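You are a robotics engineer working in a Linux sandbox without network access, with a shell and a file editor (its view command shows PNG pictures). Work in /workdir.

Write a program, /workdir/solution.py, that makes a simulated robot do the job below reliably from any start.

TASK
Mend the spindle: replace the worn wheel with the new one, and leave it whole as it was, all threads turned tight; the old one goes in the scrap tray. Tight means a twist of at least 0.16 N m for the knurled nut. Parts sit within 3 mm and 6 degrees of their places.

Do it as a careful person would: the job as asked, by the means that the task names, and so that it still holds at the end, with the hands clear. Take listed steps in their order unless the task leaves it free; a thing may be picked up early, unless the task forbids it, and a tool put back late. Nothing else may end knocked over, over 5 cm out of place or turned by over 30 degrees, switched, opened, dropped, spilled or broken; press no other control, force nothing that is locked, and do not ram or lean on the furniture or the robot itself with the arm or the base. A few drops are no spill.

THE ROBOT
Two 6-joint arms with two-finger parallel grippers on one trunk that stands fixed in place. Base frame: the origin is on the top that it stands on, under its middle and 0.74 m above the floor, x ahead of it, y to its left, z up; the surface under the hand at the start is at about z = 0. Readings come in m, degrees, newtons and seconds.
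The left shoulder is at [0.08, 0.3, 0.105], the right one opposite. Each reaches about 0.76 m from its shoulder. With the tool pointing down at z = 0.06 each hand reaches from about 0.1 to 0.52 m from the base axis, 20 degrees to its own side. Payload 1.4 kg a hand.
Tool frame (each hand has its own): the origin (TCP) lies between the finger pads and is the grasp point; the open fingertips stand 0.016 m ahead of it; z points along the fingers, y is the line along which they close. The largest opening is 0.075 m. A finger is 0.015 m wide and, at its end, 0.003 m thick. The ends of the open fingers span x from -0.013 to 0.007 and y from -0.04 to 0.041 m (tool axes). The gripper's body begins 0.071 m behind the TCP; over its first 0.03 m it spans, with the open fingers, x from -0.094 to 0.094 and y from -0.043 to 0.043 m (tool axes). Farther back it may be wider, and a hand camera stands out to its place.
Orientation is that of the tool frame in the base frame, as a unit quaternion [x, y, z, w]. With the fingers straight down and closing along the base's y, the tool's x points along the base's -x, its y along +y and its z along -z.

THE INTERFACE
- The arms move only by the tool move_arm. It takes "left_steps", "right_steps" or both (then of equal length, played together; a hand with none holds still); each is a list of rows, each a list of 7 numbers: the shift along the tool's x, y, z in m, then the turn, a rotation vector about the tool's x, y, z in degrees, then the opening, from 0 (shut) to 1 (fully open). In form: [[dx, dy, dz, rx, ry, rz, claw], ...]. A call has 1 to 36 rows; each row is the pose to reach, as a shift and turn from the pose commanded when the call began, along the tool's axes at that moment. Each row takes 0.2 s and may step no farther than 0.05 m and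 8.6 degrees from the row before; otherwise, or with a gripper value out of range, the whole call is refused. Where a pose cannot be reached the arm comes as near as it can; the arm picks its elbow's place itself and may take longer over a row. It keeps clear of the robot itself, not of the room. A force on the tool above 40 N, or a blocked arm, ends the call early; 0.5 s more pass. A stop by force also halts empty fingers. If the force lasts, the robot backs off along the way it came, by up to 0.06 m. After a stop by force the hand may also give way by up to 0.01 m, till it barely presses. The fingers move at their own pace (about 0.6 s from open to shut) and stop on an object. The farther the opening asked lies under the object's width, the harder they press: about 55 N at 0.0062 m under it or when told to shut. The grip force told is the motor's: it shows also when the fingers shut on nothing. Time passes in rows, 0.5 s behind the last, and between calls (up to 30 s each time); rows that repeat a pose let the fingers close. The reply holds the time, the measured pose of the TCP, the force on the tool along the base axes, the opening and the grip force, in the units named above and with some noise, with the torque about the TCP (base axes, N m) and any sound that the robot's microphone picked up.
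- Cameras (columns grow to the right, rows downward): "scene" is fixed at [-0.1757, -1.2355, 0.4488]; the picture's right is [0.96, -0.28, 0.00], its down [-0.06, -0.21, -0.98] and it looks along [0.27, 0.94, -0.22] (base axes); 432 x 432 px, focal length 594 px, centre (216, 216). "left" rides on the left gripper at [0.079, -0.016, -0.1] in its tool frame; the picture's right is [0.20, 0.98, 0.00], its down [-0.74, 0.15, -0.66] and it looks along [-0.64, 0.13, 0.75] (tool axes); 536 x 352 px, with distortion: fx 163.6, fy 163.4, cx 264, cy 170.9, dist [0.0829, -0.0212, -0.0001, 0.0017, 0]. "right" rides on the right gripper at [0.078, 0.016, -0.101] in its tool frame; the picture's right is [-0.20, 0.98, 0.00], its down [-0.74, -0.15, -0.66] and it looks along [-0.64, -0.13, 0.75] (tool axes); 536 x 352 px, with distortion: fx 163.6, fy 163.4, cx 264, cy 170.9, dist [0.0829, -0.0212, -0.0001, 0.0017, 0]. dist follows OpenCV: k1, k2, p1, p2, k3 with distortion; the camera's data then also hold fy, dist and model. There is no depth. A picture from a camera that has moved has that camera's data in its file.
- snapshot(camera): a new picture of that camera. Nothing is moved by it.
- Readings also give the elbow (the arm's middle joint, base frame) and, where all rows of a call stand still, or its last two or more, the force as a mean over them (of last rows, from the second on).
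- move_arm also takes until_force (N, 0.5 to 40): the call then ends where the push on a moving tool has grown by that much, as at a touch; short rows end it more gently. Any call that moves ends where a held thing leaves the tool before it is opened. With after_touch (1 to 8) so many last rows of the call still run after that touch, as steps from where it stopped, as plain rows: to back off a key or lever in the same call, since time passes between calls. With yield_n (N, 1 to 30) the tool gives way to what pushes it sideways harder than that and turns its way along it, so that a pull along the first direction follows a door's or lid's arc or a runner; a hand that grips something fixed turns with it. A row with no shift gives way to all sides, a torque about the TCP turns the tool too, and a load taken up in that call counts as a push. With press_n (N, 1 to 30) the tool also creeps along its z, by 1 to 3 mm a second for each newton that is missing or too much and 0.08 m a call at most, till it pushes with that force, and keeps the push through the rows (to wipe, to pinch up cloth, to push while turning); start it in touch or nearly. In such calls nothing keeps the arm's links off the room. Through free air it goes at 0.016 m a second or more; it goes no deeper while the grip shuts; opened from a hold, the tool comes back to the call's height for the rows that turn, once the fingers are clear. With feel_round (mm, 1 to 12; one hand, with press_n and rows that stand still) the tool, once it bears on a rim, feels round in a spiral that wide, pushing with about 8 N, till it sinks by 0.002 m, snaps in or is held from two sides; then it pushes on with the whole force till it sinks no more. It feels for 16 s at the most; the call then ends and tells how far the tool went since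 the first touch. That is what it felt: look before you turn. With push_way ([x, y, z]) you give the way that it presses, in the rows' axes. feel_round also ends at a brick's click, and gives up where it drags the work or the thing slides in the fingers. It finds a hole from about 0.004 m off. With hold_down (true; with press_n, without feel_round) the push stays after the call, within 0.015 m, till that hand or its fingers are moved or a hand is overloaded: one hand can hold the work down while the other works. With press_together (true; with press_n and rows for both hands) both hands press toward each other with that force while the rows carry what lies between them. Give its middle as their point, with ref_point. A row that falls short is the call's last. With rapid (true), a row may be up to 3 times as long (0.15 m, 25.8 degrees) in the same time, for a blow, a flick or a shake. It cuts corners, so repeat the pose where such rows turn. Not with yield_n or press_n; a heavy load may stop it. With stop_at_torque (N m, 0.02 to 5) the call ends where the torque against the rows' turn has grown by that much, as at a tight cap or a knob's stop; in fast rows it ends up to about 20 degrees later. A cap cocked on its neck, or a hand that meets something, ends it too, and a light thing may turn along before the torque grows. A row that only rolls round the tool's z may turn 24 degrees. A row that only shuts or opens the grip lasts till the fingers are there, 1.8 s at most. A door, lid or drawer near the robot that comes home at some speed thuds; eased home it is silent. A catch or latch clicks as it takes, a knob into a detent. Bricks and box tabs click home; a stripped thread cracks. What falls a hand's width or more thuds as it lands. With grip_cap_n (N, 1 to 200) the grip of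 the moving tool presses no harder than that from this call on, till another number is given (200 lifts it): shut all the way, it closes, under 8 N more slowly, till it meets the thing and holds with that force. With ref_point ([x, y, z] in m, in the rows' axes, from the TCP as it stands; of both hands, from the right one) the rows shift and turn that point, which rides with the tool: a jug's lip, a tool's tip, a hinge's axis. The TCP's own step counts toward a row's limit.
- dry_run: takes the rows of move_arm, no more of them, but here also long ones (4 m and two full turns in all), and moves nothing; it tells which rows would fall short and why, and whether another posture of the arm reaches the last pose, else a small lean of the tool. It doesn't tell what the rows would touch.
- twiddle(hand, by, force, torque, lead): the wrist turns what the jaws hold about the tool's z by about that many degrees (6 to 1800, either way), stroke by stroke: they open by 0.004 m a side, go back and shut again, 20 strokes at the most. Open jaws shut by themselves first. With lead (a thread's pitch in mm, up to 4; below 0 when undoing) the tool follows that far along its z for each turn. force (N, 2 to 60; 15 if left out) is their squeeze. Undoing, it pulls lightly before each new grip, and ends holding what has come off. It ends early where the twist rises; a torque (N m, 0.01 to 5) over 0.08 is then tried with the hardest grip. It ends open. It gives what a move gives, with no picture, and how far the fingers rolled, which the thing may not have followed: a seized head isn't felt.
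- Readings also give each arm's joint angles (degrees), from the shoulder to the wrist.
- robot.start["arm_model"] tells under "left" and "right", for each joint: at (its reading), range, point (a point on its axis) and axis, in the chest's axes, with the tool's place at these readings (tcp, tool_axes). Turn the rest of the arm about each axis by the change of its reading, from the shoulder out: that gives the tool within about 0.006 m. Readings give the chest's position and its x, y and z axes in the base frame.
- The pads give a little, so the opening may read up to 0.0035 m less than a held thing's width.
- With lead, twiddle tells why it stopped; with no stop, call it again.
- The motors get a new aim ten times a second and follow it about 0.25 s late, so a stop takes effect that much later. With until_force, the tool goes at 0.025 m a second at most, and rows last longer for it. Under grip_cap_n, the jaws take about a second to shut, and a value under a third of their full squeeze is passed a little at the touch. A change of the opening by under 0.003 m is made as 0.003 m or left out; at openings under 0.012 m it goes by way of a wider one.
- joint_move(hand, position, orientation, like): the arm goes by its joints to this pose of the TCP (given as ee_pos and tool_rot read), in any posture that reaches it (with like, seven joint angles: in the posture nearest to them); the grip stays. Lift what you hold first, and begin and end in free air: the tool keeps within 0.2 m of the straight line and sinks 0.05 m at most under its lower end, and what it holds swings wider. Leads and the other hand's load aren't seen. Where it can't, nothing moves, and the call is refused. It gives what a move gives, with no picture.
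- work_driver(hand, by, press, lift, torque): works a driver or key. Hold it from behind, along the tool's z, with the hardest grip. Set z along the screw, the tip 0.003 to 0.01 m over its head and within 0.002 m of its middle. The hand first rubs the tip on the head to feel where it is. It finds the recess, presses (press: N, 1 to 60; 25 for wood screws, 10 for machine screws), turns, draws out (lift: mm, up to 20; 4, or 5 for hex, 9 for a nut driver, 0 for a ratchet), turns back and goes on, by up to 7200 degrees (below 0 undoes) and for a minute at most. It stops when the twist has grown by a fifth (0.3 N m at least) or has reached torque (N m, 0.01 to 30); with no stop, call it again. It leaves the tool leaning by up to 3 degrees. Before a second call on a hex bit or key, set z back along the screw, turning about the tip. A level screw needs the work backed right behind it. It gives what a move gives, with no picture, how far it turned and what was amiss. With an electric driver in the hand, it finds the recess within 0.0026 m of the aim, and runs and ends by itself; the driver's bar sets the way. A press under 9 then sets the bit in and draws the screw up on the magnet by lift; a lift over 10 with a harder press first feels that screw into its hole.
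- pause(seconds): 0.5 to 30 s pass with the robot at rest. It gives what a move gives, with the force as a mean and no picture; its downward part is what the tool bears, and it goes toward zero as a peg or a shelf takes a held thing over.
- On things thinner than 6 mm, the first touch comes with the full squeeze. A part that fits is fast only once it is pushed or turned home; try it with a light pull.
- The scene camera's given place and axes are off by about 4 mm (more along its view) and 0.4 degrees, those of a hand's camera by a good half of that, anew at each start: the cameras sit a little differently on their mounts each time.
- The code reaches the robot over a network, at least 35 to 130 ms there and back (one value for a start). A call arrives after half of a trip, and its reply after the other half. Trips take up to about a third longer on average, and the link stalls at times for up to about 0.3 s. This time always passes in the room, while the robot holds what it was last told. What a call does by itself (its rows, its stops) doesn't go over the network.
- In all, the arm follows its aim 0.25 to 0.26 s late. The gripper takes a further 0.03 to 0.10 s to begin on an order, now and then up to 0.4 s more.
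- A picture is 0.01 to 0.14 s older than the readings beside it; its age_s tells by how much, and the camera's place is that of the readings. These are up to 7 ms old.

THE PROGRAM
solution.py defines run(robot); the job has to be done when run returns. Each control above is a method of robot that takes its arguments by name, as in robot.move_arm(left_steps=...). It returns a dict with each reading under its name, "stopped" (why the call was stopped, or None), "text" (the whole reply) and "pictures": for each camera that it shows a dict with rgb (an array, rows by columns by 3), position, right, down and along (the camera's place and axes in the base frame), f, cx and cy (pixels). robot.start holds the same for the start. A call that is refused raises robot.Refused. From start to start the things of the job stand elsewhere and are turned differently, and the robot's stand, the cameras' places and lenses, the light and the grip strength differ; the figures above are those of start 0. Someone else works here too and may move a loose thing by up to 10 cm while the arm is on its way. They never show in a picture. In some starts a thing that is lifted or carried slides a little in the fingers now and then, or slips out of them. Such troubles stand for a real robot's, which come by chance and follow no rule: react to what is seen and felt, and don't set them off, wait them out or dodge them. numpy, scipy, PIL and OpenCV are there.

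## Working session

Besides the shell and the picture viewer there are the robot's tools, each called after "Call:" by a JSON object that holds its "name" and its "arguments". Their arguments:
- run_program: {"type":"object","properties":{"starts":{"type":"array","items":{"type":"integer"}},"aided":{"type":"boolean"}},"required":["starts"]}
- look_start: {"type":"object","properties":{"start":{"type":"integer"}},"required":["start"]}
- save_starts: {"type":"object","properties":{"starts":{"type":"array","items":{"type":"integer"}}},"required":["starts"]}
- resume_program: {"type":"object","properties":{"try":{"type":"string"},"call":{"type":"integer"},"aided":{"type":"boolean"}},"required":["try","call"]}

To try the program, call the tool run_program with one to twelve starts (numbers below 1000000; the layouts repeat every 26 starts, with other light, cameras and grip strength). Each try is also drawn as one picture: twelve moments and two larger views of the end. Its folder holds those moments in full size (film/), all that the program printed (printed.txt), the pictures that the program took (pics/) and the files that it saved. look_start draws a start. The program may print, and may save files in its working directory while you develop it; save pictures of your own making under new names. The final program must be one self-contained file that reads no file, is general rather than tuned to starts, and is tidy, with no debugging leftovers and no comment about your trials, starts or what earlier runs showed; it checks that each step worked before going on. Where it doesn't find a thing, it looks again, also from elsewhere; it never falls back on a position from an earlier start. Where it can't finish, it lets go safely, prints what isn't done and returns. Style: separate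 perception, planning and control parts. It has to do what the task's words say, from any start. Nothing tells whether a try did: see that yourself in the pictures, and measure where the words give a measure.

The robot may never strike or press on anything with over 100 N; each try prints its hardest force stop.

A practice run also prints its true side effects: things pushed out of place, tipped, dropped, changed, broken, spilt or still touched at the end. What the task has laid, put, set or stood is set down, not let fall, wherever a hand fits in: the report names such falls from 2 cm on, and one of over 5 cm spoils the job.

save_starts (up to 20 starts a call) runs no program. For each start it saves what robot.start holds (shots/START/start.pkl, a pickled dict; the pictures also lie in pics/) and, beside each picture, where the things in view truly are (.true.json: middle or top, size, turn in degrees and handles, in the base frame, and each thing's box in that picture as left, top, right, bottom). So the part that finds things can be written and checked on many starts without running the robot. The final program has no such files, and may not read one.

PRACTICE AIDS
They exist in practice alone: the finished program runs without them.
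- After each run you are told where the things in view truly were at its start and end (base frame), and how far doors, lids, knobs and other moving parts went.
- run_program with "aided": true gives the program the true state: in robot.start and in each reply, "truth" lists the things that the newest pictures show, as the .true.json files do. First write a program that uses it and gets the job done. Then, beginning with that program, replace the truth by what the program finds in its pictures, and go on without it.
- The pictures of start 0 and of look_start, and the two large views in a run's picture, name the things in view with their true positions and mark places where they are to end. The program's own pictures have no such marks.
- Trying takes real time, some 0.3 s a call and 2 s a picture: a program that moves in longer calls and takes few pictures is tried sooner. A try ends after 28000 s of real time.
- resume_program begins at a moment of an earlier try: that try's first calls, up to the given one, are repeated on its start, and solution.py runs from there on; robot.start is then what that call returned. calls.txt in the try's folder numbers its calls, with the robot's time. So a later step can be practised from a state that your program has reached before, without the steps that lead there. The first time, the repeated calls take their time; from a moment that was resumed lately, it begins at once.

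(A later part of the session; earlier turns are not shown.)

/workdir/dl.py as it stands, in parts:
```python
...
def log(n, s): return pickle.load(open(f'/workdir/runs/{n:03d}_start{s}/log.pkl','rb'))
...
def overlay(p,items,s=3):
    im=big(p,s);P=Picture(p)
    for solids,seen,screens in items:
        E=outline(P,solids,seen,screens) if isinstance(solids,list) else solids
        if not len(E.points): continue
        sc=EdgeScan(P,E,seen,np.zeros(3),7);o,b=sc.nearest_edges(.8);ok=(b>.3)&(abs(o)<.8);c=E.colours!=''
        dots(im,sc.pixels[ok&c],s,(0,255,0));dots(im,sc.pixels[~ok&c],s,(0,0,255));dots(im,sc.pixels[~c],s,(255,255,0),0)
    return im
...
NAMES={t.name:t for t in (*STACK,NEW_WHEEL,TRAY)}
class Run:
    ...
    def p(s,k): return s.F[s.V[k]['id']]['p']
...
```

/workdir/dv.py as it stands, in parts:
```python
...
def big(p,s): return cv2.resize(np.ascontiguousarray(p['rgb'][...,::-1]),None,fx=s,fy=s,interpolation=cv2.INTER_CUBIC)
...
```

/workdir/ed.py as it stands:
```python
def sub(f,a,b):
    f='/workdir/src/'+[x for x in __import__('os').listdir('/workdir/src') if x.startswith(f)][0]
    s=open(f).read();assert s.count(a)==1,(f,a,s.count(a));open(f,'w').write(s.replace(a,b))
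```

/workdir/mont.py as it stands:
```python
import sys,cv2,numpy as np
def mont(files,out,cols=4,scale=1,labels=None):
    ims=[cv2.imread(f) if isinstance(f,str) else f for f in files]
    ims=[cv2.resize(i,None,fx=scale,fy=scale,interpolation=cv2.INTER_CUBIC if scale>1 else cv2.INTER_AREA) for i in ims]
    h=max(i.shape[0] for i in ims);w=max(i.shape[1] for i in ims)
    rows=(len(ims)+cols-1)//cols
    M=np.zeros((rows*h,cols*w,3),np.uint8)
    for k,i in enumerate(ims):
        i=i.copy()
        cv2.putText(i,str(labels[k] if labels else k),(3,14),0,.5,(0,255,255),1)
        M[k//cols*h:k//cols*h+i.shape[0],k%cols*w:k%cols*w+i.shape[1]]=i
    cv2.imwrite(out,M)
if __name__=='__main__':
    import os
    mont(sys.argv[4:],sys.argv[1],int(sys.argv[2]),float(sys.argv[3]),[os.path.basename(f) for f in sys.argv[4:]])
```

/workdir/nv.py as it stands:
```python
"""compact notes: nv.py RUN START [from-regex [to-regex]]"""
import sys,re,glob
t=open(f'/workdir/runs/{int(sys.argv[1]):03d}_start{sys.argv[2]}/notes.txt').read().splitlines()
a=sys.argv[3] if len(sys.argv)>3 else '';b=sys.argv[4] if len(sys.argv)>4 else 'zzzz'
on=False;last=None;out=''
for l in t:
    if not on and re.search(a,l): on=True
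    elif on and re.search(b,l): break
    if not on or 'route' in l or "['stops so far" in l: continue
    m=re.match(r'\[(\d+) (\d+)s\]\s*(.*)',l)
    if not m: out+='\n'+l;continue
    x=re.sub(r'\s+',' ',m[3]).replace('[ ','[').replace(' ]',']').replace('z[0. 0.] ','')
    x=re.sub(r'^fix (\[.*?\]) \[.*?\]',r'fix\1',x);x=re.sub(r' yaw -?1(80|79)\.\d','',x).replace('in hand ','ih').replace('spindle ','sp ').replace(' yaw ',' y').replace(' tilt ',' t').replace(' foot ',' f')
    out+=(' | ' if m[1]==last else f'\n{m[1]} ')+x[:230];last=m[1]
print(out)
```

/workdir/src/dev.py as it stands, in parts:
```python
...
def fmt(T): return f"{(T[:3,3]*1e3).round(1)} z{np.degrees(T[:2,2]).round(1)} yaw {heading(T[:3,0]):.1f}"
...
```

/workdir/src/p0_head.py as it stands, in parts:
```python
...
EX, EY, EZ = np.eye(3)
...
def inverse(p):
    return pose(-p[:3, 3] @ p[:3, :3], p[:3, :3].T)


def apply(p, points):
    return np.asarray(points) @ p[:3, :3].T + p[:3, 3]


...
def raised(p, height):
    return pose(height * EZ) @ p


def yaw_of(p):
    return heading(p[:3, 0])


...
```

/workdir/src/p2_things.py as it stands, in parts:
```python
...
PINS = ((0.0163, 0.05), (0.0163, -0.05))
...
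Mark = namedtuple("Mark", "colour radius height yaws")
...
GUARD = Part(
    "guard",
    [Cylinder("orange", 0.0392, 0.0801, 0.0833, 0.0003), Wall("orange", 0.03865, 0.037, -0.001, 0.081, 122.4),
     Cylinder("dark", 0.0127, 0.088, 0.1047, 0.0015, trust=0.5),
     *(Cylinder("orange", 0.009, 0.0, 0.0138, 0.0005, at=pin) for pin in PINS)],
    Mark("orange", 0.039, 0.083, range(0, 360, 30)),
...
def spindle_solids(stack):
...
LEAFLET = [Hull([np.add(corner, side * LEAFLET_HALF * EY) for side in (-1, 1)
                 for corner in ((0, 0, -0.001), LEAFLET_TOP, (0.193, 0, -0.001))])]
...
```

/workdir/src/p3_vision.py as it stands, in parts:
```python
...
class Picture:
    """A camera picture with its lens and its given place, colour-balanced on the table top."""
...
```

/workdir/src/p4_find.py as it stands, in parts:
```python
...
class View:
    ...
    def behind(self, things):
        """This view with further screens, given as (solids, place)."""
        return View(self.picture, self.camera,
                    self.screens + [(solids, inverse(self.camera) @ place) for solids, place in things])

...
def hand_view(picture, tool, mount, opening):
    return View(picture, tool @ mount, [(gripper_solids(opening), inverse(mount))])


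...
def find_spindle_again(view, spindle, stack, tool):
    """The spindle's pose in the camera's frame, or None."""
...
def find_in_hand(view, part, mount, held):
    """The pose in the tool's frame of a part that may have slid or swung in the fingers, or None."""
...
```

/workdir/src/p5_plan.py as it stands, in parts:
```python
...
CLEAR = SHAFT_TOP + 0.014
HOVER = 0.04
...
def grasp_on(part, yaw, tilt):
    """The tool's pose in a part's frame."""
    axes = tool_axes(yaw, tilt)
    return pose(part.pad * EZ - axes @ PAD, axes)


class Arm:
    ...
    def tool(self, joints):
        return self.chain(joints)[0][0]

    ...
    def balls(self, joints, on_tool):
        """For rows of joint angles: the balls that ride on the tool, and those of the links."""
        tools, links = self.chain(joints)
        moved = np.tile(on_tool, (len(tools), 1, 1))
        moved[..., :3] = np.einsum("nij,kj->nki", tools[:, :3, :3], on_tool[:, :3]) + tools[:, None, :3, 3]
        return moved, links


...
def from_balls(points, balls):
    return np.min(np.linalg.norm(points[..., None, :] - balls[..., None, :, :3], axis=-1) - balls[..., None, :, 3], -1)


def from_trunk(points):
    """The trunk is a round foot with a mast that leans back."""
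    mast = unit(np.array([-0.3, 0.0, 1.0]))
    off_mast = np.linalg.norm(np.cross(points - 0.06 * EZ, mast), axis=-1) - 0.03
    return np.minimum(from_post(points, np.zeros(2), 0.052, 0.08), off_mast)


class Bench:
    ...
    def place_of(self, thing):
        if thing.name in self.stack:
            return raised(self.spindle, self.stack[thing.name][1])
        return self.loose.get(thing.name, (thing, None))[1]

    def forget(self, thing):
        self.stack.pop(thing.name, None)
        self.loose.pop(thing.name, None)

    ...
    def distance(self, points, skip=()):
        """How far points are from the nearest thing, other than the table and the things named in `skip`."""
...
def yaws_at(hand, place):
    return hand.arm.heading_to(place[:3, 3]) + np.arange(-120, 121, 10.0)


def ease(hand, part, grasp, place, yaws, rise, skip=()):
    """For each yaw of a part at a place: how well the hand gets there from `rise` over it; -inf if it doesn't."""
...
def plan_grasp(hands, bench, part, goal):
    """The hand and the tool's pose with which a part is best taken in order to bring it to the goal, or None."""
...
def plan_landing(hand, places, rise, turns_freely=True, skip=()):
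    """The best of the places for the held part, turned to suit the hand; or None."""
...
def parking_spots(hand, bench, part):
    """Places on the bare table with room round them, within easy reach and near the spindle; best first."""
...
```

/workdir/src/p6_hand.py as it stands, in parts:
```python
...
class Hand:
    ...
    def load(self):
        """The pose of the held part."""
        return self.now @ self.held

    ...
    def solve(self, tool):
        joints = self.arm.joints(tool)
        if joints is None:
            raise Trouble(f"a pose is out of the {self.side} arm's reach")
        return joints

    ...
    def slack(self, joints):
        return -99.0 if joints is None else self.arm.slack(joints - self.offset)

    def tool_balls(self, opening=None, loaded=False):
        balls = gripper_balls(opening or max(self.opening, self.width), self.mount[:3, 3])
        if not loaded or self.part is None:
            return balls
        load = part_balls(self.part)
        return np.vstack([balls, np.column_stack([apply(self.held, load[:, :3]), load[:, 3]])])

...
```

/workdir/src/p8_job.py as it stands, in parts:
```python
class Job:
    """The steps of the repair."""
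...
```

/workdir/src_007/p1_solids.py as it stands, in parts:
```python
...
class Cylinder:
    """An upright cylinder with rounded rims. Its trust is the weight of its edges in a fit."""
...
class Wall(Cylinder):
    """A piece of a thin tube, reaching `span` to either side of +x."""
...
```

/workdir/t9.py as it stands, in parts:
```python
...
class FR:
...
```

```bash
cd /workdir && python3 - <<'E'
from ed import sub
sub('p2','PINS = ((0.0163, 0.05), (0.0163, -0.05))','PINS = ((0.0178, 0.0496), (0.0178, -0.0496))')
sub('p2','''    [Cylinder("orange", 0.0392, 0.0801, 0.0833, 0.0003), Wall("orange", 0.03865, 0.037, -0.001, 0.081, 122.4),
     Cylinder("dark", 0.0127, 0.088, 0.1047, 0.0015, trust=0.5),
     *(Cylinder("orange", 0.009, 0.0, 0.0138, 0.0005, at=pin) for pin in PINS)],
    Mark("orange", 0.039, 0.083, range(0, 360, 30)),
    radius=0.062, height=0.105,''','''    [Cylinder("orange", 0.0392, 0.0811, 0.0842, 0.0003), Wall("orange", 0.039, 0.0365, 0.0, 0.082, 120.9),
     Cylinder("dark", 0.0126, 0.089, 0.1056, 0.0015, trust=0.5),
     *(Cylinder("orange", 0.0091, 0.0, 0.0137, 0.0005, at=pin, trust=2) for pin in PINS),
     *(Cylinder("orange", 0.0047, 0.0137, 0.0138, at=pin, trust=6) for pin in PINS)],
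    Mark("orange", 0.039, 0.084, range(0, 360, 30)),
    radius=0.062, height=0.106,''')
sub('p2','width=0.026, pad=0.096,','width=0.026, pad=0.097,')
E
OMP_NUM_THREADS=1 python3 g4.py guard; grep -h "\] spindle" runs/0{09,11}*/notes.txt | cut -c1-150; cat shots/1/*scene*.true.json 2>/dev/null | head -c 1500; ls shots/1 shots/1/pics
```

```text
(9, 1) r [-0.1 -0.1  0.6 -1.8  0.1  0.2  0.5] [0.2 0.5 0.3 0. ]
(9, 13) r [ 0.2 -0.1 -0.6 -1.3  0.1  0.3  0.8] [0.2 0.3 0.3 0.4]
(9, 20) r [ 0.1 -0.6 -0.  -1.4  0.4 -0.1  0.5] [0.4 0.2 0.5 0.2]
(9, 3) r [ 0.  -0.1 -0.7 -1.6  0.3  0.2  1.3] [0.5 0.3 0.2 0.1]
(11, 0) r [ 0.   0.  -0.1 -1.7  0.5  0.2  1. ] [0.4 0.  0.1 0.1]
(11, 11) r [ 0.6 -0.4 -0.1 -1.7  0.1  0.5  1. ] [0.1 0.4 0.4 0.2]
(11, 19) r [-0.6  0.9  0.2 -2.3 -0.1  0.3  1. ] [0.1 0.5 0.3 0.4]
(11, 2) r [ 0.6  0.8 -0.2 -1.8  0.4  0.6  1. ] [0.3 0.2 0.3 0.2]
(11, 25) l [-0.  -0.5 -0.5  1.6  0.6 -0.4  1. ] [0.2 0.3 0.3 0.2]
(11, 4) r [ 0.4 -0.3 -0.3 -1.2  0.7  0.3  1. ] [0.4 0.3 0.1 0. ]
[ 0.13  0.06 -0.17 -1.64  0.32  0.29  0.91] [0.34 0.48 0.36 0.29 0.24 0.17 0.24]
[23 37s] spindle [208.1 -71.1   0. ] z[0. 0.] yaw 0.1 T[0.2, -0.07] foot 0.064 yaw -90 tilt 0 leaflets ['[322.9   0.9   0. ] z[0. 0.] yaw 0.6', '[ 387
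[23 36s] spindle [ 204.5 -173.2    0. ] z[0. 0.] yaw 0.7 T[0.2, -0.17] foot 0.064 yaw -90 tilt 0 leaflets ['[390.8 -76.    0. ] z[0. 0.] yaw 1.6', '[3
[23 37s] spindle [199.9 -23.7   0. ] z[0. 0.] yaw -0.1 T[0.2, -0.02] foot 0.064 yaw -90 tilt 0 leaflets ['[374.2  72.3   0. ] z[0. 0.] yaw 14.0', '[ 3
[23 36s] spindle [ 216.1 -172.2    0. ] z[0. 0.] yaw 0.1 T[0.2, -0.17] foot 0.064 yaw -90 tilt 0 leaflets ['[ 401.2 -175.8    0. ] z[0. 0.] yaw -10.0'
[23 40s] spindle [ 201.2 -175.8    0. ] z[0. 0.] yaw 0.8 T[0.2, -0.17] foot 0.064 yaw -90 tilt 0 leaflets ['[ 295.9 -256.2    0. ] z[0. 0.] yaw 4.6', 
[23 37s] spindle [208.7 -71.5   0. ] z[0. 0.] yaw -0.3 T[0.2, -0.07] foot 0.064 yaw -90 tilt 0 leaflets ['[ 366.3 -195.1    0. ] z[0. 0.] yaw 0.5', '[
[23 37s] spindle [165.5 -19.2   0. ] z[0. 0.] yaw 0.1 T[0.15, -0.02] foot 0.064 yaw -90 tilt 0 leaflets ['[ 277.9 -102.     0. ] z[0. 0.] yaw -5.7', '
[23 36s] spindle [197.4 -74.9   0. ] z[0. 0.] yaw -0.5 T[0.2, -0.07] foot 0.064 yaw -90 tilt 0 leaflets ['[387.6  22.3   0. ] z[0. 0.] yaw -7.8', '[ 3
[23 37s] spindle [207.4 -71.4   0. ] z[0. 0.] yaw 0.1 T[0.2, -0.07] foot 0.064 yaw -90 tilt 0 leaflets ['[382.    1.8   0. ] z[0. 0.] yaw -2.4', '[ 38
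[23 36s] spindle [194.9  79.1   0. ] z[0. 0.] yaw -0.8 T[0.2, 0.08] foot 0.064 yaw -90 tilt 0 leaflets ['[382.6 -38.5   0. ] z[0. 0.] yaw -1.0', '[ 35
[23 36s] spindle [211.5 -72.5   0. ] z[0. 0.] yaw -0.1 T[0.2, -0.07] foot 0.064 yaw -90 tilt 0 leaflets ['[405.8 -36.5   0. ] z[0. 0.] yaw -8.1', '[ 3
[23 38s] spindle [198.   25.8   0. ] z[0. 0.] yaw -0.7 T[0.2, 0.03] foot 0.064 yaw -90 tilt 0 leaflets ['[ 379.2 -102.6    0. ] z[0. 0.] yaw -8.3', '[
shots/1:
pics
start.pkl

shots/1/pics:
000_left.json
000_left.png
000_left.true.json
000_right.json
000_right.png
000_right.true.json
000_scene.json
000_scene.png
000_scene.true.json
```

```bash
cd /workdir && cat > g5.py <<'E'
from dl import *
D=pickle.load(open('hv_gua.pkl','rb'));ims=[]
for i in eval(sys.argv[1]):
    o=D[i][1][-1];V=o['V'];tool=V['camera']@inverse(V['mount']);v=hand_view(Picture(o['p']),tool,V['mount'],V['width'])
    held=find_in_hand(v,GUARD,V['mount'],V['held']);v2=v.behind([(GUARD.solids,tool@held)])
    st=[(NAMES[n],h) for n,h in V['stack'].items()]
    seen=find_spindle_again(v2,V['spindle'],st,tool);S=[copy(s) for s in spindle_solids(st)]
    for s in S: s.trust=s.trust or 1
    z=4;im=overlay(o['p'],[(GUARD.solids,inverse(V['mount'])@held,v.screens),(S,seen,v2.screens)],z)
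    print(D[i][0],o['k'],o['t'])
    ims.append(im[:760,360:1760])
cv2.imwrite('v/a.png',np.vstack(ims))
E
OMP_NUM_THREADS=1 python3 g5.py "[0,6]"
```

```text
(9, 1) 399 {'name': 'wheel guard', 'centre': [0.2, -0.07, 0.139], 'size': [0.118, 0.078, 0.105], 'yaw': -89.0, 'tilt': 0, 'foot_top_z': [0.087, 0.192]}
(11, 19) 391 {'name': 'wheel guard', 'centre': [0.201, -0.071, 0.142], 'size': [0.118, 0.078, 0.105], 'yaw': -88.0, 'tilt': 1, 'foot_top_z': [0.089, 0.196]}
```

View /workdir/v/a.png

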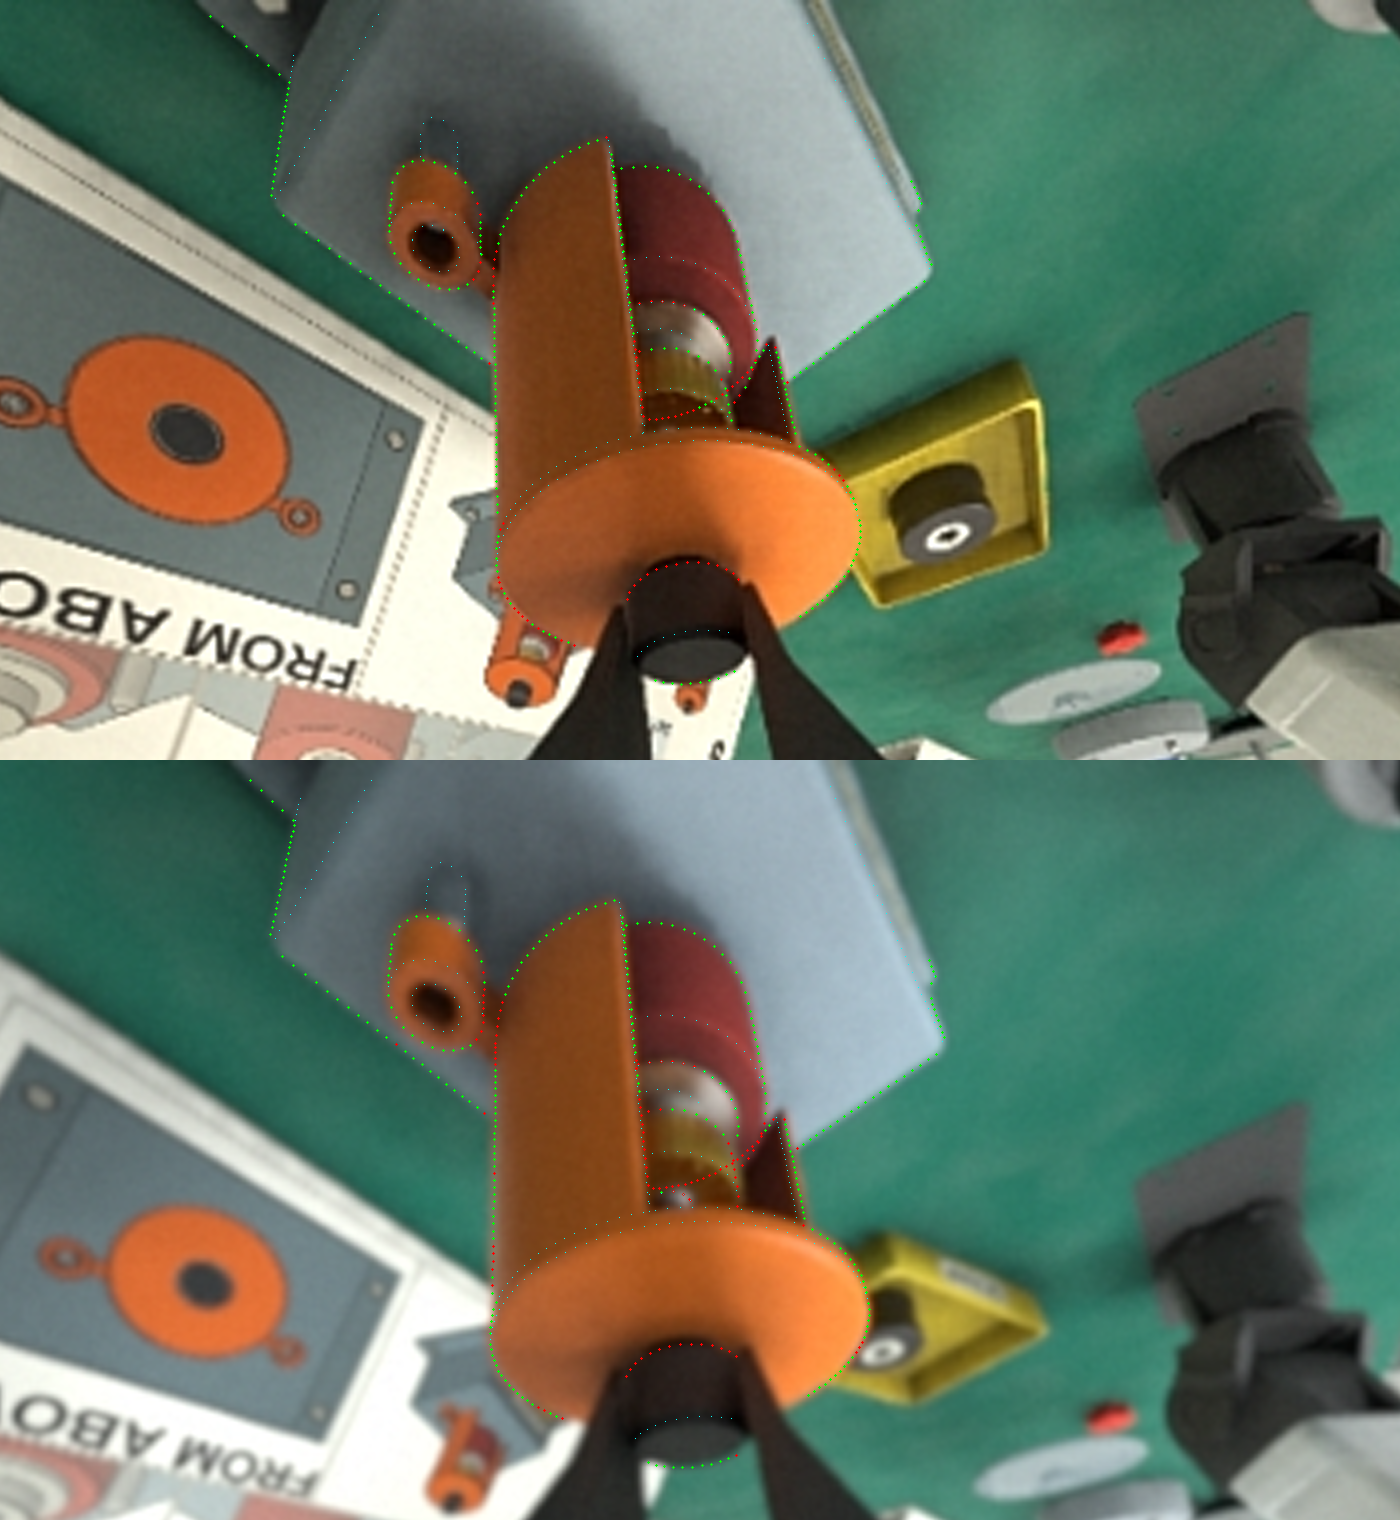

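```bash
cd /workdir && python3 - <<'E'
from ed import sub
sub('p2','PINS = ((0.0178, 0.0496), (0.0178, -0.0496))','PINS = ((0.016, 0.0501), (0.016, -0.0501))')
sub('p2','0.082, 120.9)','0.082, 122.9)')
E
OMP_NUM_THREADS=1 python3 g4.py guard
```

```text
(9, 1) r [ 0.2  0.   0.5 -0.4 -0.2  0.2  0.5] [0.2 0.5 0.3 0.2]
(9, 13) r [ 0.4 -0.  -0.7  0.5 -0.   0.4  0.8] [0.3 0.3 0.3 0.4]
(9, 20) r [ 0.2 -0.6 -0.   0.4  0.3  0.   0.5] [0.4 0.2 0.5 0.3]
(9, 3) r [ 0.4 -0.1 -0.8 -0.1  0.1  0.3  1.3] [0.4 0.2 0.2 0.1]
(11, 0) r [ 0.1  0.  -0.1  0.1  0.4  0.3  1. ] [0.5 0.1 0.1 0.4]
(11, 11) r [ 0.7 -0.4 -0.1  0.2  0.1  0.5  1. ] [0.1 0.5 0.4 0.2]
(11, 19) r [-0.4  0.9  0.2 -0.7 -0.3  0.3  1. ] [0.2 0.5 0.3 0.5]
(11, 2) r [ 0.6  0.8 -0.2  0.1  0.4  0.6  1. ] [0.3 0.2 0.4 0.2]
(11, 25) l [ 0.2 -0.6 -0.6  0.   0.3 -0.5  1. ] [0.2 0.3 0.3 0.1]
(11, 4) r [ 0.6 -0.2 -0.4  0.2  0.4  0.4  1. ] [0.3 0.3 0.1 0.2]
[ 0.3   0.1  -0.2   0.04  0.14  0.35  0.91] [0.31 0.48 0.38 0.33 0.24 0.17 0.24]
```

```bash
cd /workdir && python3 nv.py 11 19 "STEP guard spindle" "TROUBLE" | cut -c1-260 | head -30; python3 nv.py 11 16 "STEP guard" | cut -c1-260 | head -20; grep -h "\] spindle" runs/011_start16/notes.txt runs/011_start6/notes.txt; python3 nv.py 11 0 "STEP new wheel" "STEP flange sp" | cut -c1-220 | head -30
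```

```text
373 STEP guard spindle
375 look at guard [306. -319.6 -1.1] y-65.0 0.85 204 T[0.312, -0.312] f0.0 y-153 t0
377 look at guard [305.8 -318.9 -1.6] y-65.2 0.83 230 T[0.312, -0.312] f0.0 y-153 t0
383 ih[(0.87, 224)] | SLID [39.6 0. 95.] z[-24.2 0.] y-116.3 -> [42. -1. 94.1] z[-25.3 0.7] y-116.2 | took right 0.0248 [42. -1. 94.1] z[-25.3 0.7] y-116.2 T[0.312, -0.311] f0.036 y-153 t1
385 ih[(0.75, 195)] | sp 0.85 122 | fix[-1.7 0.6 0.7] load [-3.4 -2.3 152.6] z[-0.1 0.8] y0.3 held [41.7 -1. 94.5] z[-25.2 0.8] y-116.2 T[0.197, -0.073] f0.151 y-89 t1
387 ih[(0.74, 191)] | sp 0.81 121 | fix[-0.1 -0.6 -0.5] load [-0.5 -1.7 93.9] z[-0.2 0.4] y0.1 held [41.3 -1.4 94.8] z[-25. 1.] y-115.6 T[0.2, -0.072] f0.093 y-88 t1
389 ih[(0.7, 181)] | sp 0.81 120 | fix[-0. -0.2 -0.] load [-0.4 -1.1 92.7] z[-0.1 0.3] y0.4 held [41.2 -1.4 94.9] z[-25. 1.] y-115.6 T[0.2, -0.071] f0.092 y-88 t1
391 ih[(0.7, 180)] | sp 0.82 122 | fix[0.1 0.2 0.1] load [0.8 -0.8 90.3] z[-0.2 0.3] y0.2 held [41.2 -1.5 94.8] z[-25. 1.1] y-115.6 T[0.201, -0.071] f0.089 y-88 t1
393 ih[(0.72, 186)] | sp 0.84 122 | fix[-0.1 -0.8 -0.3] load [-0.8 -0.7 87.5] z[0.3 0.3] y0.7 held [41.2 -1.4 95.] z[-25. 1.] y-115.6 T[0.2, -0.071] f0.086 y-88 t1
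395 ih[(0.72, 185)] | sp 0.84 121 | fix[0.2 -0. 0.1] load [0.2 -0.6 86.9] z[0.2 0.3] y0.6 held [41.2 -1.4 94.9] z[-25. 1.] y-115.7 T[0.201, -0.07] f0.086 y-88 t1
396 in 0.0 [0. 0. 83.1] z[0.1 0.4] y0.7 [0.0, 0.8, -0.5]
397 in 0.004 [0.5 0.3 82.3] z[-0. 0.] y0.5 [-0.3, 0.1, 0.5]
398 in 0.008 [-0.2 0.5 81.1] z[-0.2 -0.6] y0.0 [-0.4, -0.6, 3.6]
399 ih[(0.73, 188)] | sp 0.86 125 | fix[0.7 -0. 0.4] load [0.3 0. 81.4] z[-0.1 -0.3] y-0.0 held [41.2 -1.4 94.9] z[-25. 1.1] y-115.7 T[0.2, -0.071] f0.08 y-89 t1
401 ih[(0.72, 187)] | sp 0.81 119 | fix[-0.7 0.9 -0.1] load [-0.6 -2.2 93.6] z[0.3 0.4] y0.6 held [41.2 -1.4 94.9] z[-25. 1.] y-115.5 T[0.2, -0.072] f0.092 y-88 t1
403 ih[(0.7, 181)] | sp 0.79 116 | fix[0.1 -0.3 0.1] load [0.8 -1.5 92.5] z[0.2 0.5] y1.1 held [41.2 -1.3 94.8] z[-25. 1.] y-115.6 T[0.201, -0.072] f0.091 y-87 t1
405 ih[(0.68, 176)] | sp 0.79 115 | fix[-0.2 0. -0.1] load [1.5 -0.4 90.4] z[0.2 0.4] y1.0 held [41.2 -1.3 94.8] z[-25. 1.] y-115.7 T[0.202, -0.071] f0.089 y-88 t1
406 in 0.0 [1.1 0. 83.2] z[0.4 0.5] y0.7 [0.6, 1.4, 1.7]
407 in 0.004 [0.7 -0.1 82.6] z[0.3 0.1] y0.5 [-1.0, -0.5, 2.3]
408 in 0.008 [0.2 0. 82.2] z[0.2 -0.4] y0.3 [-0.3, 0.0, 5.9]
409 ih[(0.73, 189)] | sp 0.85 126 | fix[0.4 -0.2 0.] load [0.2 -0.2 82.2] z[0.5 -0.3] y0.5 held [41.3 -1.3 94.8] z[-25.1 1.] y-115.8 T[0.201, -0.071] f0.081 y-88 t1
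411 ih[(0.75, 193)] | sp 0.78 112 | fix[-0.4 -0.9 -0.5] load [-5.2 -3.5 92.] z[0.1 0.2] y0.7 held [41.3 -1.2 94.9] z[-25. 0.9] y-115.8 T[0.195, -0.073] f0.091 y-88 t1
413 ih[(0.74, 192)] | sp 0.8 115 | fix[-0.1 0.6 0.2] load [-3.1 -0.2 91.7] z[0.4 0.6] y0.6 held [41.3 -1.2 95.] z[-25. 0.9] y-115.7 T[0.198, -0.07] f0.09 y-88 t1
415 ih[(0.75, 194)] | sp 0.8 117 | fix[0.3 -0.1 0.2] load [-2.4 0.6 90.2] z[0.2 0.5] y0.6 held [41.3 -1.2 95.] z[-25. 0.9] y-115.6 T[0.198, -0.069] f0.089 y-88 t1
416 in 0.0 [-1.6 -0.3 85.1] z[0.1 0.3] y0.8 [0.0, 0.2, 1.0]
417 in 0.004 [-1.6 0.9 84.2] z[-0.3 -0.3] y0.9 [-0.9, -0.2, 2.2]
418 in 0.008 [-0.6 1.8 83.1] z[-0.8 -1.1] y0.9 [-1.7, -1.2, 4.9]
419 ih[(0.73, 189)] | sp 0.88 128 | fix[0.2 0.2 0.4] load [-0.8 1.5 83.4] z[-0.6 -0.7] y1.3 held [41.4 -1.1 95.] z[-25.2 0.8] y-115.8 T[0.199, -0.07] f0.082 y-88 t1
421 ih[(0.74, 192)] | sp 0.82 120 | fix[0.2 0.3 -0.7] load [-2. 0.7 93.6] z[0.1 0.3] y0.6 held [41.2 -1.2 95.1] z[-25. 0.8] y-115.5 T[0.198, -0.07] f0.093 y-88 t1

24 STEP guard table
27 sp 0.79 211 | fix[0.4 -2.3 -2.2]
29 sp 0.72 232 | fix[-0.3 -0.7 -0.2]
35 ih[(0.64, 163)] | took right 0.0247 [40.3 0.1 95.6] z[-24.2 0.2] y-108.9 T[0.149, -0.022] f0.146 y-90 t0 | TROUBLE the right arm finds no free way
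36 STEP guard table | TROUBLE the right arm finds no free way
37 STEP guard table | TROUBLE the right arm finds no free way
38 STEP guard table | TROUBLE the right arm finds no free way
39 STEP guard table | TROUBLE the right arm finds no free way
40 STEP guard table
42 real 159
[23 37s] spindle [165.5 -19.2   0. ] z[0. 0.] yaw 0.1 T[0.15, -0.02] foot 0.064 yaw -90 tilt 0 leaflets ['[ 277.9 -102.     0. ] z[0. 0.] yaw -5.7', '[341.6 774.6   0. ] z[0. 0.] yaw 0.8'] T[0.361, -0.112] foot 0.0 yaw -96 tilt 0
[23 38s] spindle [198.   25.8   0. ] z[0. 0.] yaw -0.7 T[0.2, 0.03] foot 0.064 yaw -90 tilt 0 leaflets ['[ 379.2 -102.6    0. ] z[0. 0.] yaw -8.3', '[ 360.4 -822.     0. ] z[0. 0.] yaw -1.0', '[397.9 844.8   0. ] z[0. 0.] yaw 2.8'] T[0.487, -0.104] foot 0.0 yaw -98 tilt 0

186 STEP new wheel spindle
188 look at new wheel [228.8 -296.6 0.1] y0.0 1.0 161 T[0.228, -0.289] f0.0 y14 t0
190 look at new wheel [228.9 -296. 0.] y0.0 0.96 170 T[0.228, -0.289] f0.0 y14 t0
194 ih[(0.85, 116)] | took right 0.0524 [4.2 -0. 24.2] z[-19.8 -0.1] T[0.226, -0.288] f0.038 y14 t0
195 EXTRA ['stopped in row 5 (right hand): the held thing left the tool; the commanded pose is now the measured one'] | STOP right stopped in row 5 (right hand): the held thing left the tool; the commanded pose is now th
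196 STEP new wheel spindle
199 find new wheel [] T[0.242, -0.295] f0.0 y18 t0
201 find new wheel [] T[0.242, -0.295] f0.0 y18 t0
203 find new wheel [] T[0.242, -0.295] f0.0 y18 t0
205 find new wheel [] T[0.242, -0.295] f0.0 y18 t0
207 find new wheel [] T[0.242, -0.295] f0.0 y18 t0
209 find new wheel [] T[0.242, -0.295] f0.0 y18 t0
211 find new wheel [] T[0.242, -0.295] f0.0 y18 t0
213 find new wheel [] T[0.242, -0.295] f0.0 y18 t0
215 find new wheel [] T[0.242, -0.295] f0.0 y18 t0
218 find new wheel [] T[0.242, -0.295] f0.0 y18 t0
220 find new wheel [] T[0.242, -0.295] f0.0 y18 t0
222 find new wheel [('[241.8 -302.6 0.] y-0.0', 1.0, 80)] T[0.242, -0.295] f0.0 y18 t0
224 look at new wheel [243.1 -302.1 -0.] y0.0 0.99 156 T[0.242, -0.295] f0.0 y18 t0
226 look at new wheel [243.2 -301.7 -0.1] y-0.0 0.99 176 T[0.242, -0.295] f0.0 y18 t0
230 ih[(0.99, 136)] | took right 0.0529 [4.3 0. 24.] z[-19.6 -0.3] T[0.24, -0.295] f0.037 y18 t0
232 ih[(0.93, 126)] | sp 0.99 137 | fix[0.3 -0.3 0.3] load [-0.8 -1.2 153.8] z[0.5 0.8] y74.4 held [4.2 -0.1 24.2] z[-19.9 -0.2] T[0.199, -0.171] f0.152 y3 t1
234 ih[(0.93, 126)] | sp 0.99 138 | fix[-0. -0.3 -0.1] load [-1.4 -1.2 147.4] z[0.5 0.4] y74.5 held [4.3 -0.1 24.2] z[-19.9 -0.2] T[0.199, -0.171] f0.146 y3 t1
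236 ih[(0.93, 126)] | sp 0.99 138 | fix[-0.1 -0.1 0.1] load [-0.1 -0.4 144.1] z[0.4 0.3] y74.5 held [4.2 -0.1 24.2] z[-19.9 -0.1] T[0.2, -0.17] f0.143 y3 t0
238 ih[(0.92, 125)] | sp 0.99 139 | fix[-0.1 0.4 0.] load [-0. -0.3 140.9] z[0.3 0.3] y74.5 held [4.2 -0.1 24.2] z[-19.9 -0.1] T[0.2, -0.17] f0.14 y3 t0
239 in 0.0 [-0.4 0.6 136.4] z[0.3 -0.3] y0.2 [0.1, -0.6, -0.2]
240 in 0.004 [-0.5 0.3 131.9] z[0.4 -0.2] y0.1 [-0.5, 0.3, 0.5]
241 in 0.008 [-0.4 0.2 127.5] z[0.4 -0.2] y0.1 [-0.6, 0.5, -0.9]
242 push 0.004 [0.3 0.6 74.6] z[-0.2 0.2] y0.2 [-0.3, 0.8, 4.9]
```

```bash
cd /workdir && grep -l "left the tool" runs/*/notes.txt runs/*/printed.txt 2>/dev/null; grep -h "SLID" runs/0{09,11}*/notes.txt | cut -c1-170 | head -40; ls runs/011_start16 runs/011_start16/film; cat t9.py
```

```text
runs/011_start0/notes.txt
[157 318s] SLID [ 3.1 -0.  21.4] z[-16.8   0. ] yaw 180.0 -> [ 5.1 -0.2 23.3] z[-17.1   0. ] yaw -180.0
[257 465s] SLID [ 3.1  0.  21.4] z[-16.8   0. ] yaw -180.0 -> [ 5.  -0.1 23.2] z[-16.8   0.1] yaw -180.0
[270 481s] SLID [ 4.8 -0.3 23.6] z[-16.8   0.4] yaw -180.0 -> [ 6.9 -0.1 26.8] z[-17.2   0.3] yaw -180.0
[371 669s] SLID [39.6  0.  95. ] z[-24.2   0. ] yaw -117.5 -> [43.5 -3.1 93. ] z[-24.2   1.8] yaw -117.2
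[138 275s] SLID [ 1.2  0.  18.3] z[-11.9   0. ] yaw 180.0 -> [-1.7  0.1 17.6] z[-12.2  -0. ] yaw 180.0
[200 362s] SLID [ 6.5  0.  23.3] z[-25.1   0. ] yaw 180.0 -> [ 9.9 -0.8 18.4] z[-24.2   0.5] yaw 180.0
[383 668s] SLID [39.6  0.  95. ] z[-24.2   0. ] yaw -116.3 -> [42.  -1.  94.1] z[-25.3   0.7] yaw -116.2
[472 747s] SLID [39.6  0.  95. ] z[-24.2   0. ] yaw -117.2 -> [41.2 -2.3 94.8] z[-24.8   1.4] yaw -117.4
[567 830s] SLID [39.6  0.  95. ] z[-24.2   0. ] yaw -117.1 -> [42.7 -2.2 94. ] z[-25.1   1.4] yaw -117.0
[652 906s] SLID [39.6  0.  95. ] z[-24.2   0. ] yaw -117.7 -> [42.  -2.5 94.6] z[-24.9   1.6] yaw -117.7
[747 987s] SLID [39.6  0.  95. ] z[-24.2   0. ] yaw -117.5 -> [42.3 -2.4 94.4] z[-25.    1.5] yaw -117.5
[771 1009s] SLID [41.6 -2.3 95.2] z[-24.6   1.6] yaw -116.8 -> [45.3 -2.1 93.3] z[-26.9   1.4] yaw -117.2
[839 1069s] SLID [39.6  0.  95. ] z[-24.2   0. ] yaw -118.4 -> [42.9 -2.3 94. ] z[-25.3   1.5] yaw -118.0
[185 346s] SLID [ 3.7  0.  24.7] z[-19.5  -0.1] yaw -180.0 -> [ 4.9  0.  26.9] z[-19.   -0.2] yaw -180.0
[199 368s] SLID [ 6.5  0.  23.3] z[-25.1   0. ] yaw 180.0 -> [ 8.1 -0.  18.9] z[-24.4  -0.2] yaw -180.0
[204 382s] SLID [ 4.8  0.  24. ] z[-19.6   0. ] yaw -180.0 -> [ 6.9 -0.  20.9] z[-19.5  -0.3] yaw -180.0
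[260 451s] SLID [ 1.2  0.  18.3] z[-11.9   0. ] yaw 180.0 -> [-3.1 -0.8 21.9] z[-8.8  0.4] yaw -180.0
runs/011_start16:
calls.txt
film
film.png
log.pkl
notes.txt
pics
printed.txt
solution.py

runs/011_start16/film:
00_0s.png
01_6s.png
02_17s.png
03_27s.png
04_32s.png
05_44s.png
06_51s.png
07_63s.png
08_69s.png
09_79s.png
10_98s.png
11_98s.png
from dl import *
import builtins
import os;VERB[0]=int(os.environ.get("V",0))
class FR:
    def __init__(s,st): s.start=st;s.r=dict(st);s.rows=0
    def move_arm(s,**k):
        for h in('left','right'):
            if h+'_steps' in k:
                r=k[h+'_steps'][-1];s.rows+=len(k[h+'_steps']);T=pose(s.r[h+'_ee_pos'],Rotation.from_quat(s.r[h+'_tool_rot']).as_matrix())@pose(r[:3],turn(r[3:6]))
                s.r={**s.r,h+'_ee_pos':T[:3,3],h+'_tool_rot':Rotation.from_matrix(T[:3,:3]).as_quat(),h+'_width':r[6]*.075,'stopped':None,'text':''}
        return s.r
def setup(s):
    T=truth(s);r=FR(start(s));b=Bench();hs=[Hand(r,x,b) for x in('left','right')];hs[0].other,hs[1].other=hs[1],hs[0];b.arms=[h.arm for h in hs]
    tp=lambda n,d=90:standing(T[n]['centre'],T[n]['yaw']+d)
    b.spindle=tp('wheel guard');b.leaflets=[tp('leaflet')@pose([-.0965,0,0])];b.loose={'tray':(TRAY,tp('scrap tray',0)),'new wheel':(NEW_WHEEL,tp('new wheel'))}
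    b.bare=(b.distance(TABLE+.002*EZ)>.005)&(TABLE[...,0]>.06)
    for h in hs: h.move(pose(h.now[:3,3]*[1,1,0]+[-.02,0,.22],tool_axes(h.joints[0],25)))
    for h in hs: h.rest()
    return r,b,hs
if __name__=='__main__':
  for s in map(int,sys.argv[1:]):
    r,b,hs=setup(s);o=[];t0=time.time()
    for part,goal in((GUARD,'table'),(NUT,'table'),(FLANGE,'table'),(WORN_WHEEL,'tray'),(NEW_WHEEL,'spindle'),(FLANGE,'spindle'),(NUT,'spindle'),(GUARD,'spindle')):
      try:
        p=plan_grasp(hs,b,part,goal)
        if p is None: o.append(part.name+' NO GRASP');break
        h,tool=p;h.other.rest();pl=b.place_of(part);rise=max(CLEAR-pl[2,3],HOVER) if part.name in b.stack else HOVER
        h.opening=part.gap;h.travel(raised(tool,rise));g=h.clearance([h.solve(tool)],h.tool_balls(),[part.name],-.03)[0]
        txt=f"{part.name[:2]} {h.side[0]} t{180-lean(tool):.0f} r{h.solve(tool)[5]:.0f} g{g*1e3:.0f}"
        if part is NUT: txt+=f' n{len(stroke_yaws(h,b))}'
        h.part=part;h.set_opening(part.width);h.held=inverse(tool)@(pl if part is GUARD else standing(pl[:3,3],heading(tool[:3,2]),pl[2,3]));b.forget(part)
        rise={'table':HOVER,'tray':TRAY_HOVER,'spindle':CLEAR-part.seat}[goal]
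        L=plan_landing(h,{'table':lambda:parking_spots(h,b,part),'tray':lambda:tray_spots(b.place_of(TRAY)),'spindle':lambda:[raised(b.spindle,part.seat)]}[goal](),rise,not(part is GUARD and goal=='spindle'),['tray'] if goal=='tray' else [])
        if L is None: o.append(txt+' NO LANDING');h.part=None;break
        h.travel(raised(L,rise)@inverse(h.held));txt+=f">r{h.joints[5]:.0f}"+(f" {L[0,3]:.2f},{L[1,3]:.2f}" if goal=='table' else '')
        if goal=='spindle': b.stack[part.name]=(part,part.seat)
        else: b.loose[part.name]=(part,L)
        h.part=None;h.set_opening(part.gap);o.append(txt)
      except Trouble as e: o.append(part.name+' TROUBLE '+str(e));h.part=None;break
    for h in hs: h.rest()
    print(s,' | '.join(o),r.rows,f'{time.time()-t0:.0f}s',flush=True)
```

```bash
cd /workdir && python3 - <<'E'
import cv2,numpy as np
a=cv2.imread('runs/011_start16/film/11_98s.png');b=cv2.imread(sorted(__import__('glob').glob('runs/011_start6/film/*'))[-1]);print(a.shape,b.shape)
f=cv2.imread('runs/011_start16/film.png');g=cv2.imread('runs/011_start6/film.png');print(f.shape)
h=f.shape[0];cv2.imwrite('v/a.png',np.vstack([f[int(h*.58):],g[int(h*.58):]]))
E
```

```text
(400, 640, 3) (400, 640, 3)
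(1000, 1280, 3)
```

View /workdir/v/a.png

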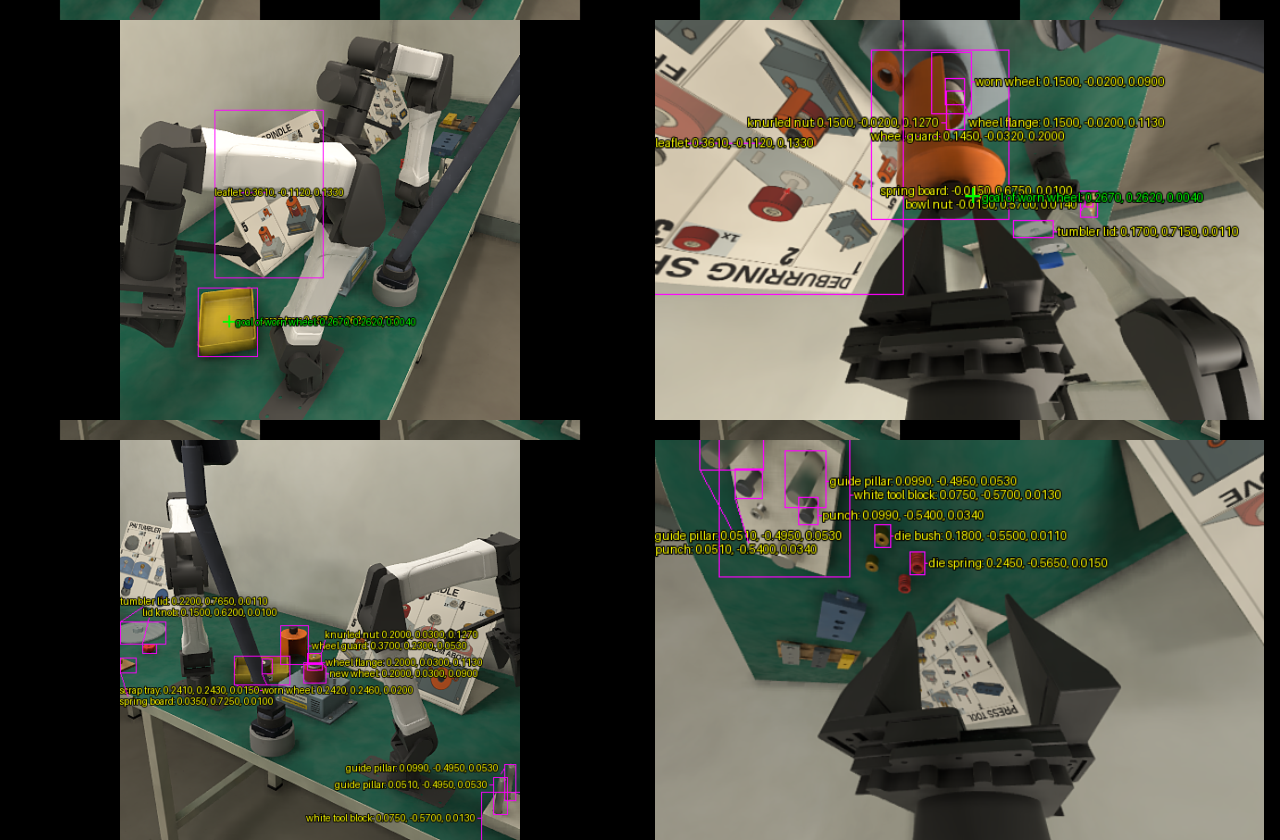

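```bash
cd /workdir && cat > rs.py <<'E'
from t9 import *
def checkpoint(j): pass
def restored(n,s,k):
    ck=log(n,s)['ck'];d=pickle.loads(ck[list(ck)[k]]);N=NAMES
    pic=dict(rgb=np.zeros((4,4,3)),f=1,cx=0,cy=0,right=EX,down=EY,along=EZ,position=EX)
    r=FR(dict(d['start'],pictures=dict(left=pic,right=pic)));j=Job(r);b=j.bench
    b.spindle,b.leaflets,b.bare=d['spindle'],d['leaflets'],d['bare'];b.stack={k:(N[k],v) for k,v in d['stack'].items()};b.loose={k:(N[k],v) for k,v in d['loose'].items()}
    for h,x in zip(j.hands,d['hands']):
        h.arm.base=x.pop('base');h.__dict__.update(x);h.part=N.get(x['part']);r.r.update({k:v for k,v in h.reply.items() if k.startswith(h.side)});h.aim=h.read
        if h.side==d['hand']: j.hand=h
    return j
def why(h,q,on,skip=(),floor=0):
    tool,links=h.arm.balls([q],on);B=np.concatenate([tool,links[:,:9]],1)[0];b=h.bench;p=B[:,:3]
    pl=LEAFLET[0].planes;other=np.concatenate(h.other.arm.balls(h.other.at_rest,h.other.tool_balls()),axis=1)[0]
    d=dict(trunk=from_trunk(p),leaf=np.min([np.max(apply(inverse(l),p)@pl[:,:3].T+pl[:,3],-1) for l in b.leaflets],0),all=b.distance(p,skip),other=from_balls(p,other)-.02,floor=p[:,2]-floor)
    own=4*(from_balls(tool[...,:3],links[:,5:])-tool[...,3]-.012)
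    return {k:(int((v-B[:,3]).min()*1e3),int((v-B[:,3]).argmin())) for k,v in d.items()},int(own.min()*1e3),round(float(h.slack(q)),1)
E
cat > d1.py <<'E'
from rs import *
j=restored(11,6,-1);b=j.bench;pl=b.place_of(GUARD);print(fmt(pl))
for h in j.hands:
  y=yaws_at(h,pl)
  for t in GUARD.tilts:
    g=grasp_on(GUARD,0,t);a=ease(h,GUARD,g,pl,y,HOVER);c=ease(h,GUARD,g,raised(b.spindle,GUARD.seat),y+yaw_of(b.spindle)-yaw_of(pl),CLEAR-GUARD.seat)
    print(h.side,t,(y-yaw_of(pl))[np.isfinite(a)].round(),(y-yaw_of(pl))[np.isfinite(c)].round())
j=restored(11,16,0);b=j.bench;h,tool=plan_grasp(j.hands,b,GUARD,'table');h.held=inverse(tool)@b.place_of(GUARD);h.part=GUARD;b.forget(GUARD);h.opening=.026
q=h.solve(raised(tool,CLEAR-GUARD.seat));print(h.side,q.round(),why(h,q,h.tool_balls(.026,True)))
h.reply=dict(h.reply,right_width=.026)
S=parking_spots(h,b,GUARD);print([s[:2,3].round(2) for s in S]);s=plan_landing(h,S,HOVER);g=h.solve(raised(s,HOVER)@inverse(h.held));print(fmt(s),g.round(),why(h,g,h.tool_balls(.026,True)))
for x in np.linspace(0,1,8): print(why(h,q+(g-q)*x,h.tool_balls(.026,True)))
E
OMP_NUM_THREADS=1 python3 d1.py
```

```text
[425.2 308.4  -2.2] z[0. 0.] yaw 61.0
left 25 [-140. -130. -120. -110. -100.  -90.  -80.  -70.  -60.  -50.  -40.  -30.  -20.  -10.   -0.   10.   20.] [-90. -80. -70. -60. -50. -40. -30.]
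left 30 [-140. -130. -120. -110. -100.  -90.  -80.  -70.  -60.  -50.  -40.  -30.  -20.  -10.   -0.   10.   20.] [-100.  -90.  -80.  -70.  -60.  -50.  -40.  -30.  -20.]
left 35 [-140. -130. -120. -110. -100.  -90.  -80.  -70.  -60.  -50.  -40.  -30.  -20.  -10.   -0.   10.   20.] [-110. -100.  -90.  -80.  -70.  -60.  -50.  -40.  -30.  -20.]
right 25 [] [38. 48. 58. 68. 78. 88. 98.]
right 30 [] [ 28.  38.  48.  58.  68.  78.  88.  98. 108.]
right 35 [] [ 18.  28.  38.  48.  58.  68.  78.  88.  98. 108. 118.]
right [69. -1. 76. 80.  0.  0.] ({'trunk': (103, 37), 'leaf': (140, 29), 'all': (13, 26), 'other': (191, 17), 'floor': (147, 28)}, 295, 6.1)
[array([ 0.25, -0.44]), array([ 0.29, -0.43]), array([ 0.21, -0.43]), array([ 0.33, -0.41]), array([ 0.26, -0.4 ]), array([0.18, 0.16]), array([0.5 , 0.22]), array([0.46, 0.19])]
[ 250. -440.    0.] z[0. 0.] yaw -106.4 [-36. -22. 119.  58.  -0.   1.] ({'trunk': (192, 51), 'leaf': (79, 13), 'all': (79, 13), 'other': (403, 51), 'floor': (37, 28)}, 210, 24.7)
({'trunk': (103, 37), 'leaf': (140, 29), 'all': (13, 26), 'other': (191, 17), 'floor': (147, 28)}, 295, 6.1)
({'trunk': (157, 37), 'leaf': (72, 29), 'all': (24, 37), 'other': (270, 17), 'floor': (135, 27)}, 333, 9.2)
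({'trunk': (216, 37), 'leaf': (13, 27), 'all': (13, 27), 'other': (357, 17), 'floor': (121, 27)}, 370, 12.3)
({'trunk': (252, 53), 'leaf': (-35, 27), 'all': (-35, 27), 'other': (426, 47), 'floor': (106, 27)}, 361, 15.4)
({'trunk': (247, 53), 'leaf': (-64, 27), 'all': (-64, 27), 'other': (452, 49), 'floor': (90, 27)}, 342, 18.5)
({'trunk': (236, 51), 'leaf': (-34, 26), 'all': (-34, 26), 'other': (444, 51), 'floor': (73, 27)}, 305, 21.6)
({'trunk': (215, 51), 'leaf': (29, 26), 'all': (29, 26), 'other': (426, 51), 'floor': (56, 27)}, 266, 23.1)
({'trunk': (192, 51), 'leaf': (79, 13), 'all': (79, 13), 'other': (403, 51), 'floor': (37, 28)}, 210, 24.7)
```

```bash
cd /workdir && python3 nv.py 11 6 "STEP guard spindle" | cut -c1-420 | head; python3 - <<'E'
from dl import *
R=Run(11,6);ks=[k for k in R.V if k>362];print(ks)
cv2.imwrite('v/a.png',np.vstack([big(R.p(k),2) for k in ks[-2:]]))
E
```

```text
366 STEP guard spindle
368 find guard [('[367.1 231.7 -2.7] y-162.3', 0.93, 76)] T[0.37, 0.23] f0.0 y-17 t0 | look at guard [367.1 231.7 -2.7] y-167.1 0.95 77 T[0.37, 0.23] f0.0 y-17 t0 | TROUBLE no hand gets at the guard | STEP guard spindle | TROUBLE no hand gets at the guard | STEP guard spindle | TROUBLE no hand gets at the guard | STEP guard spindle | TROUBLE no hand gets at the guard | STEP guard spindle | TROUBLE no hand gets at the
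369 real 617
[366, 368]
```

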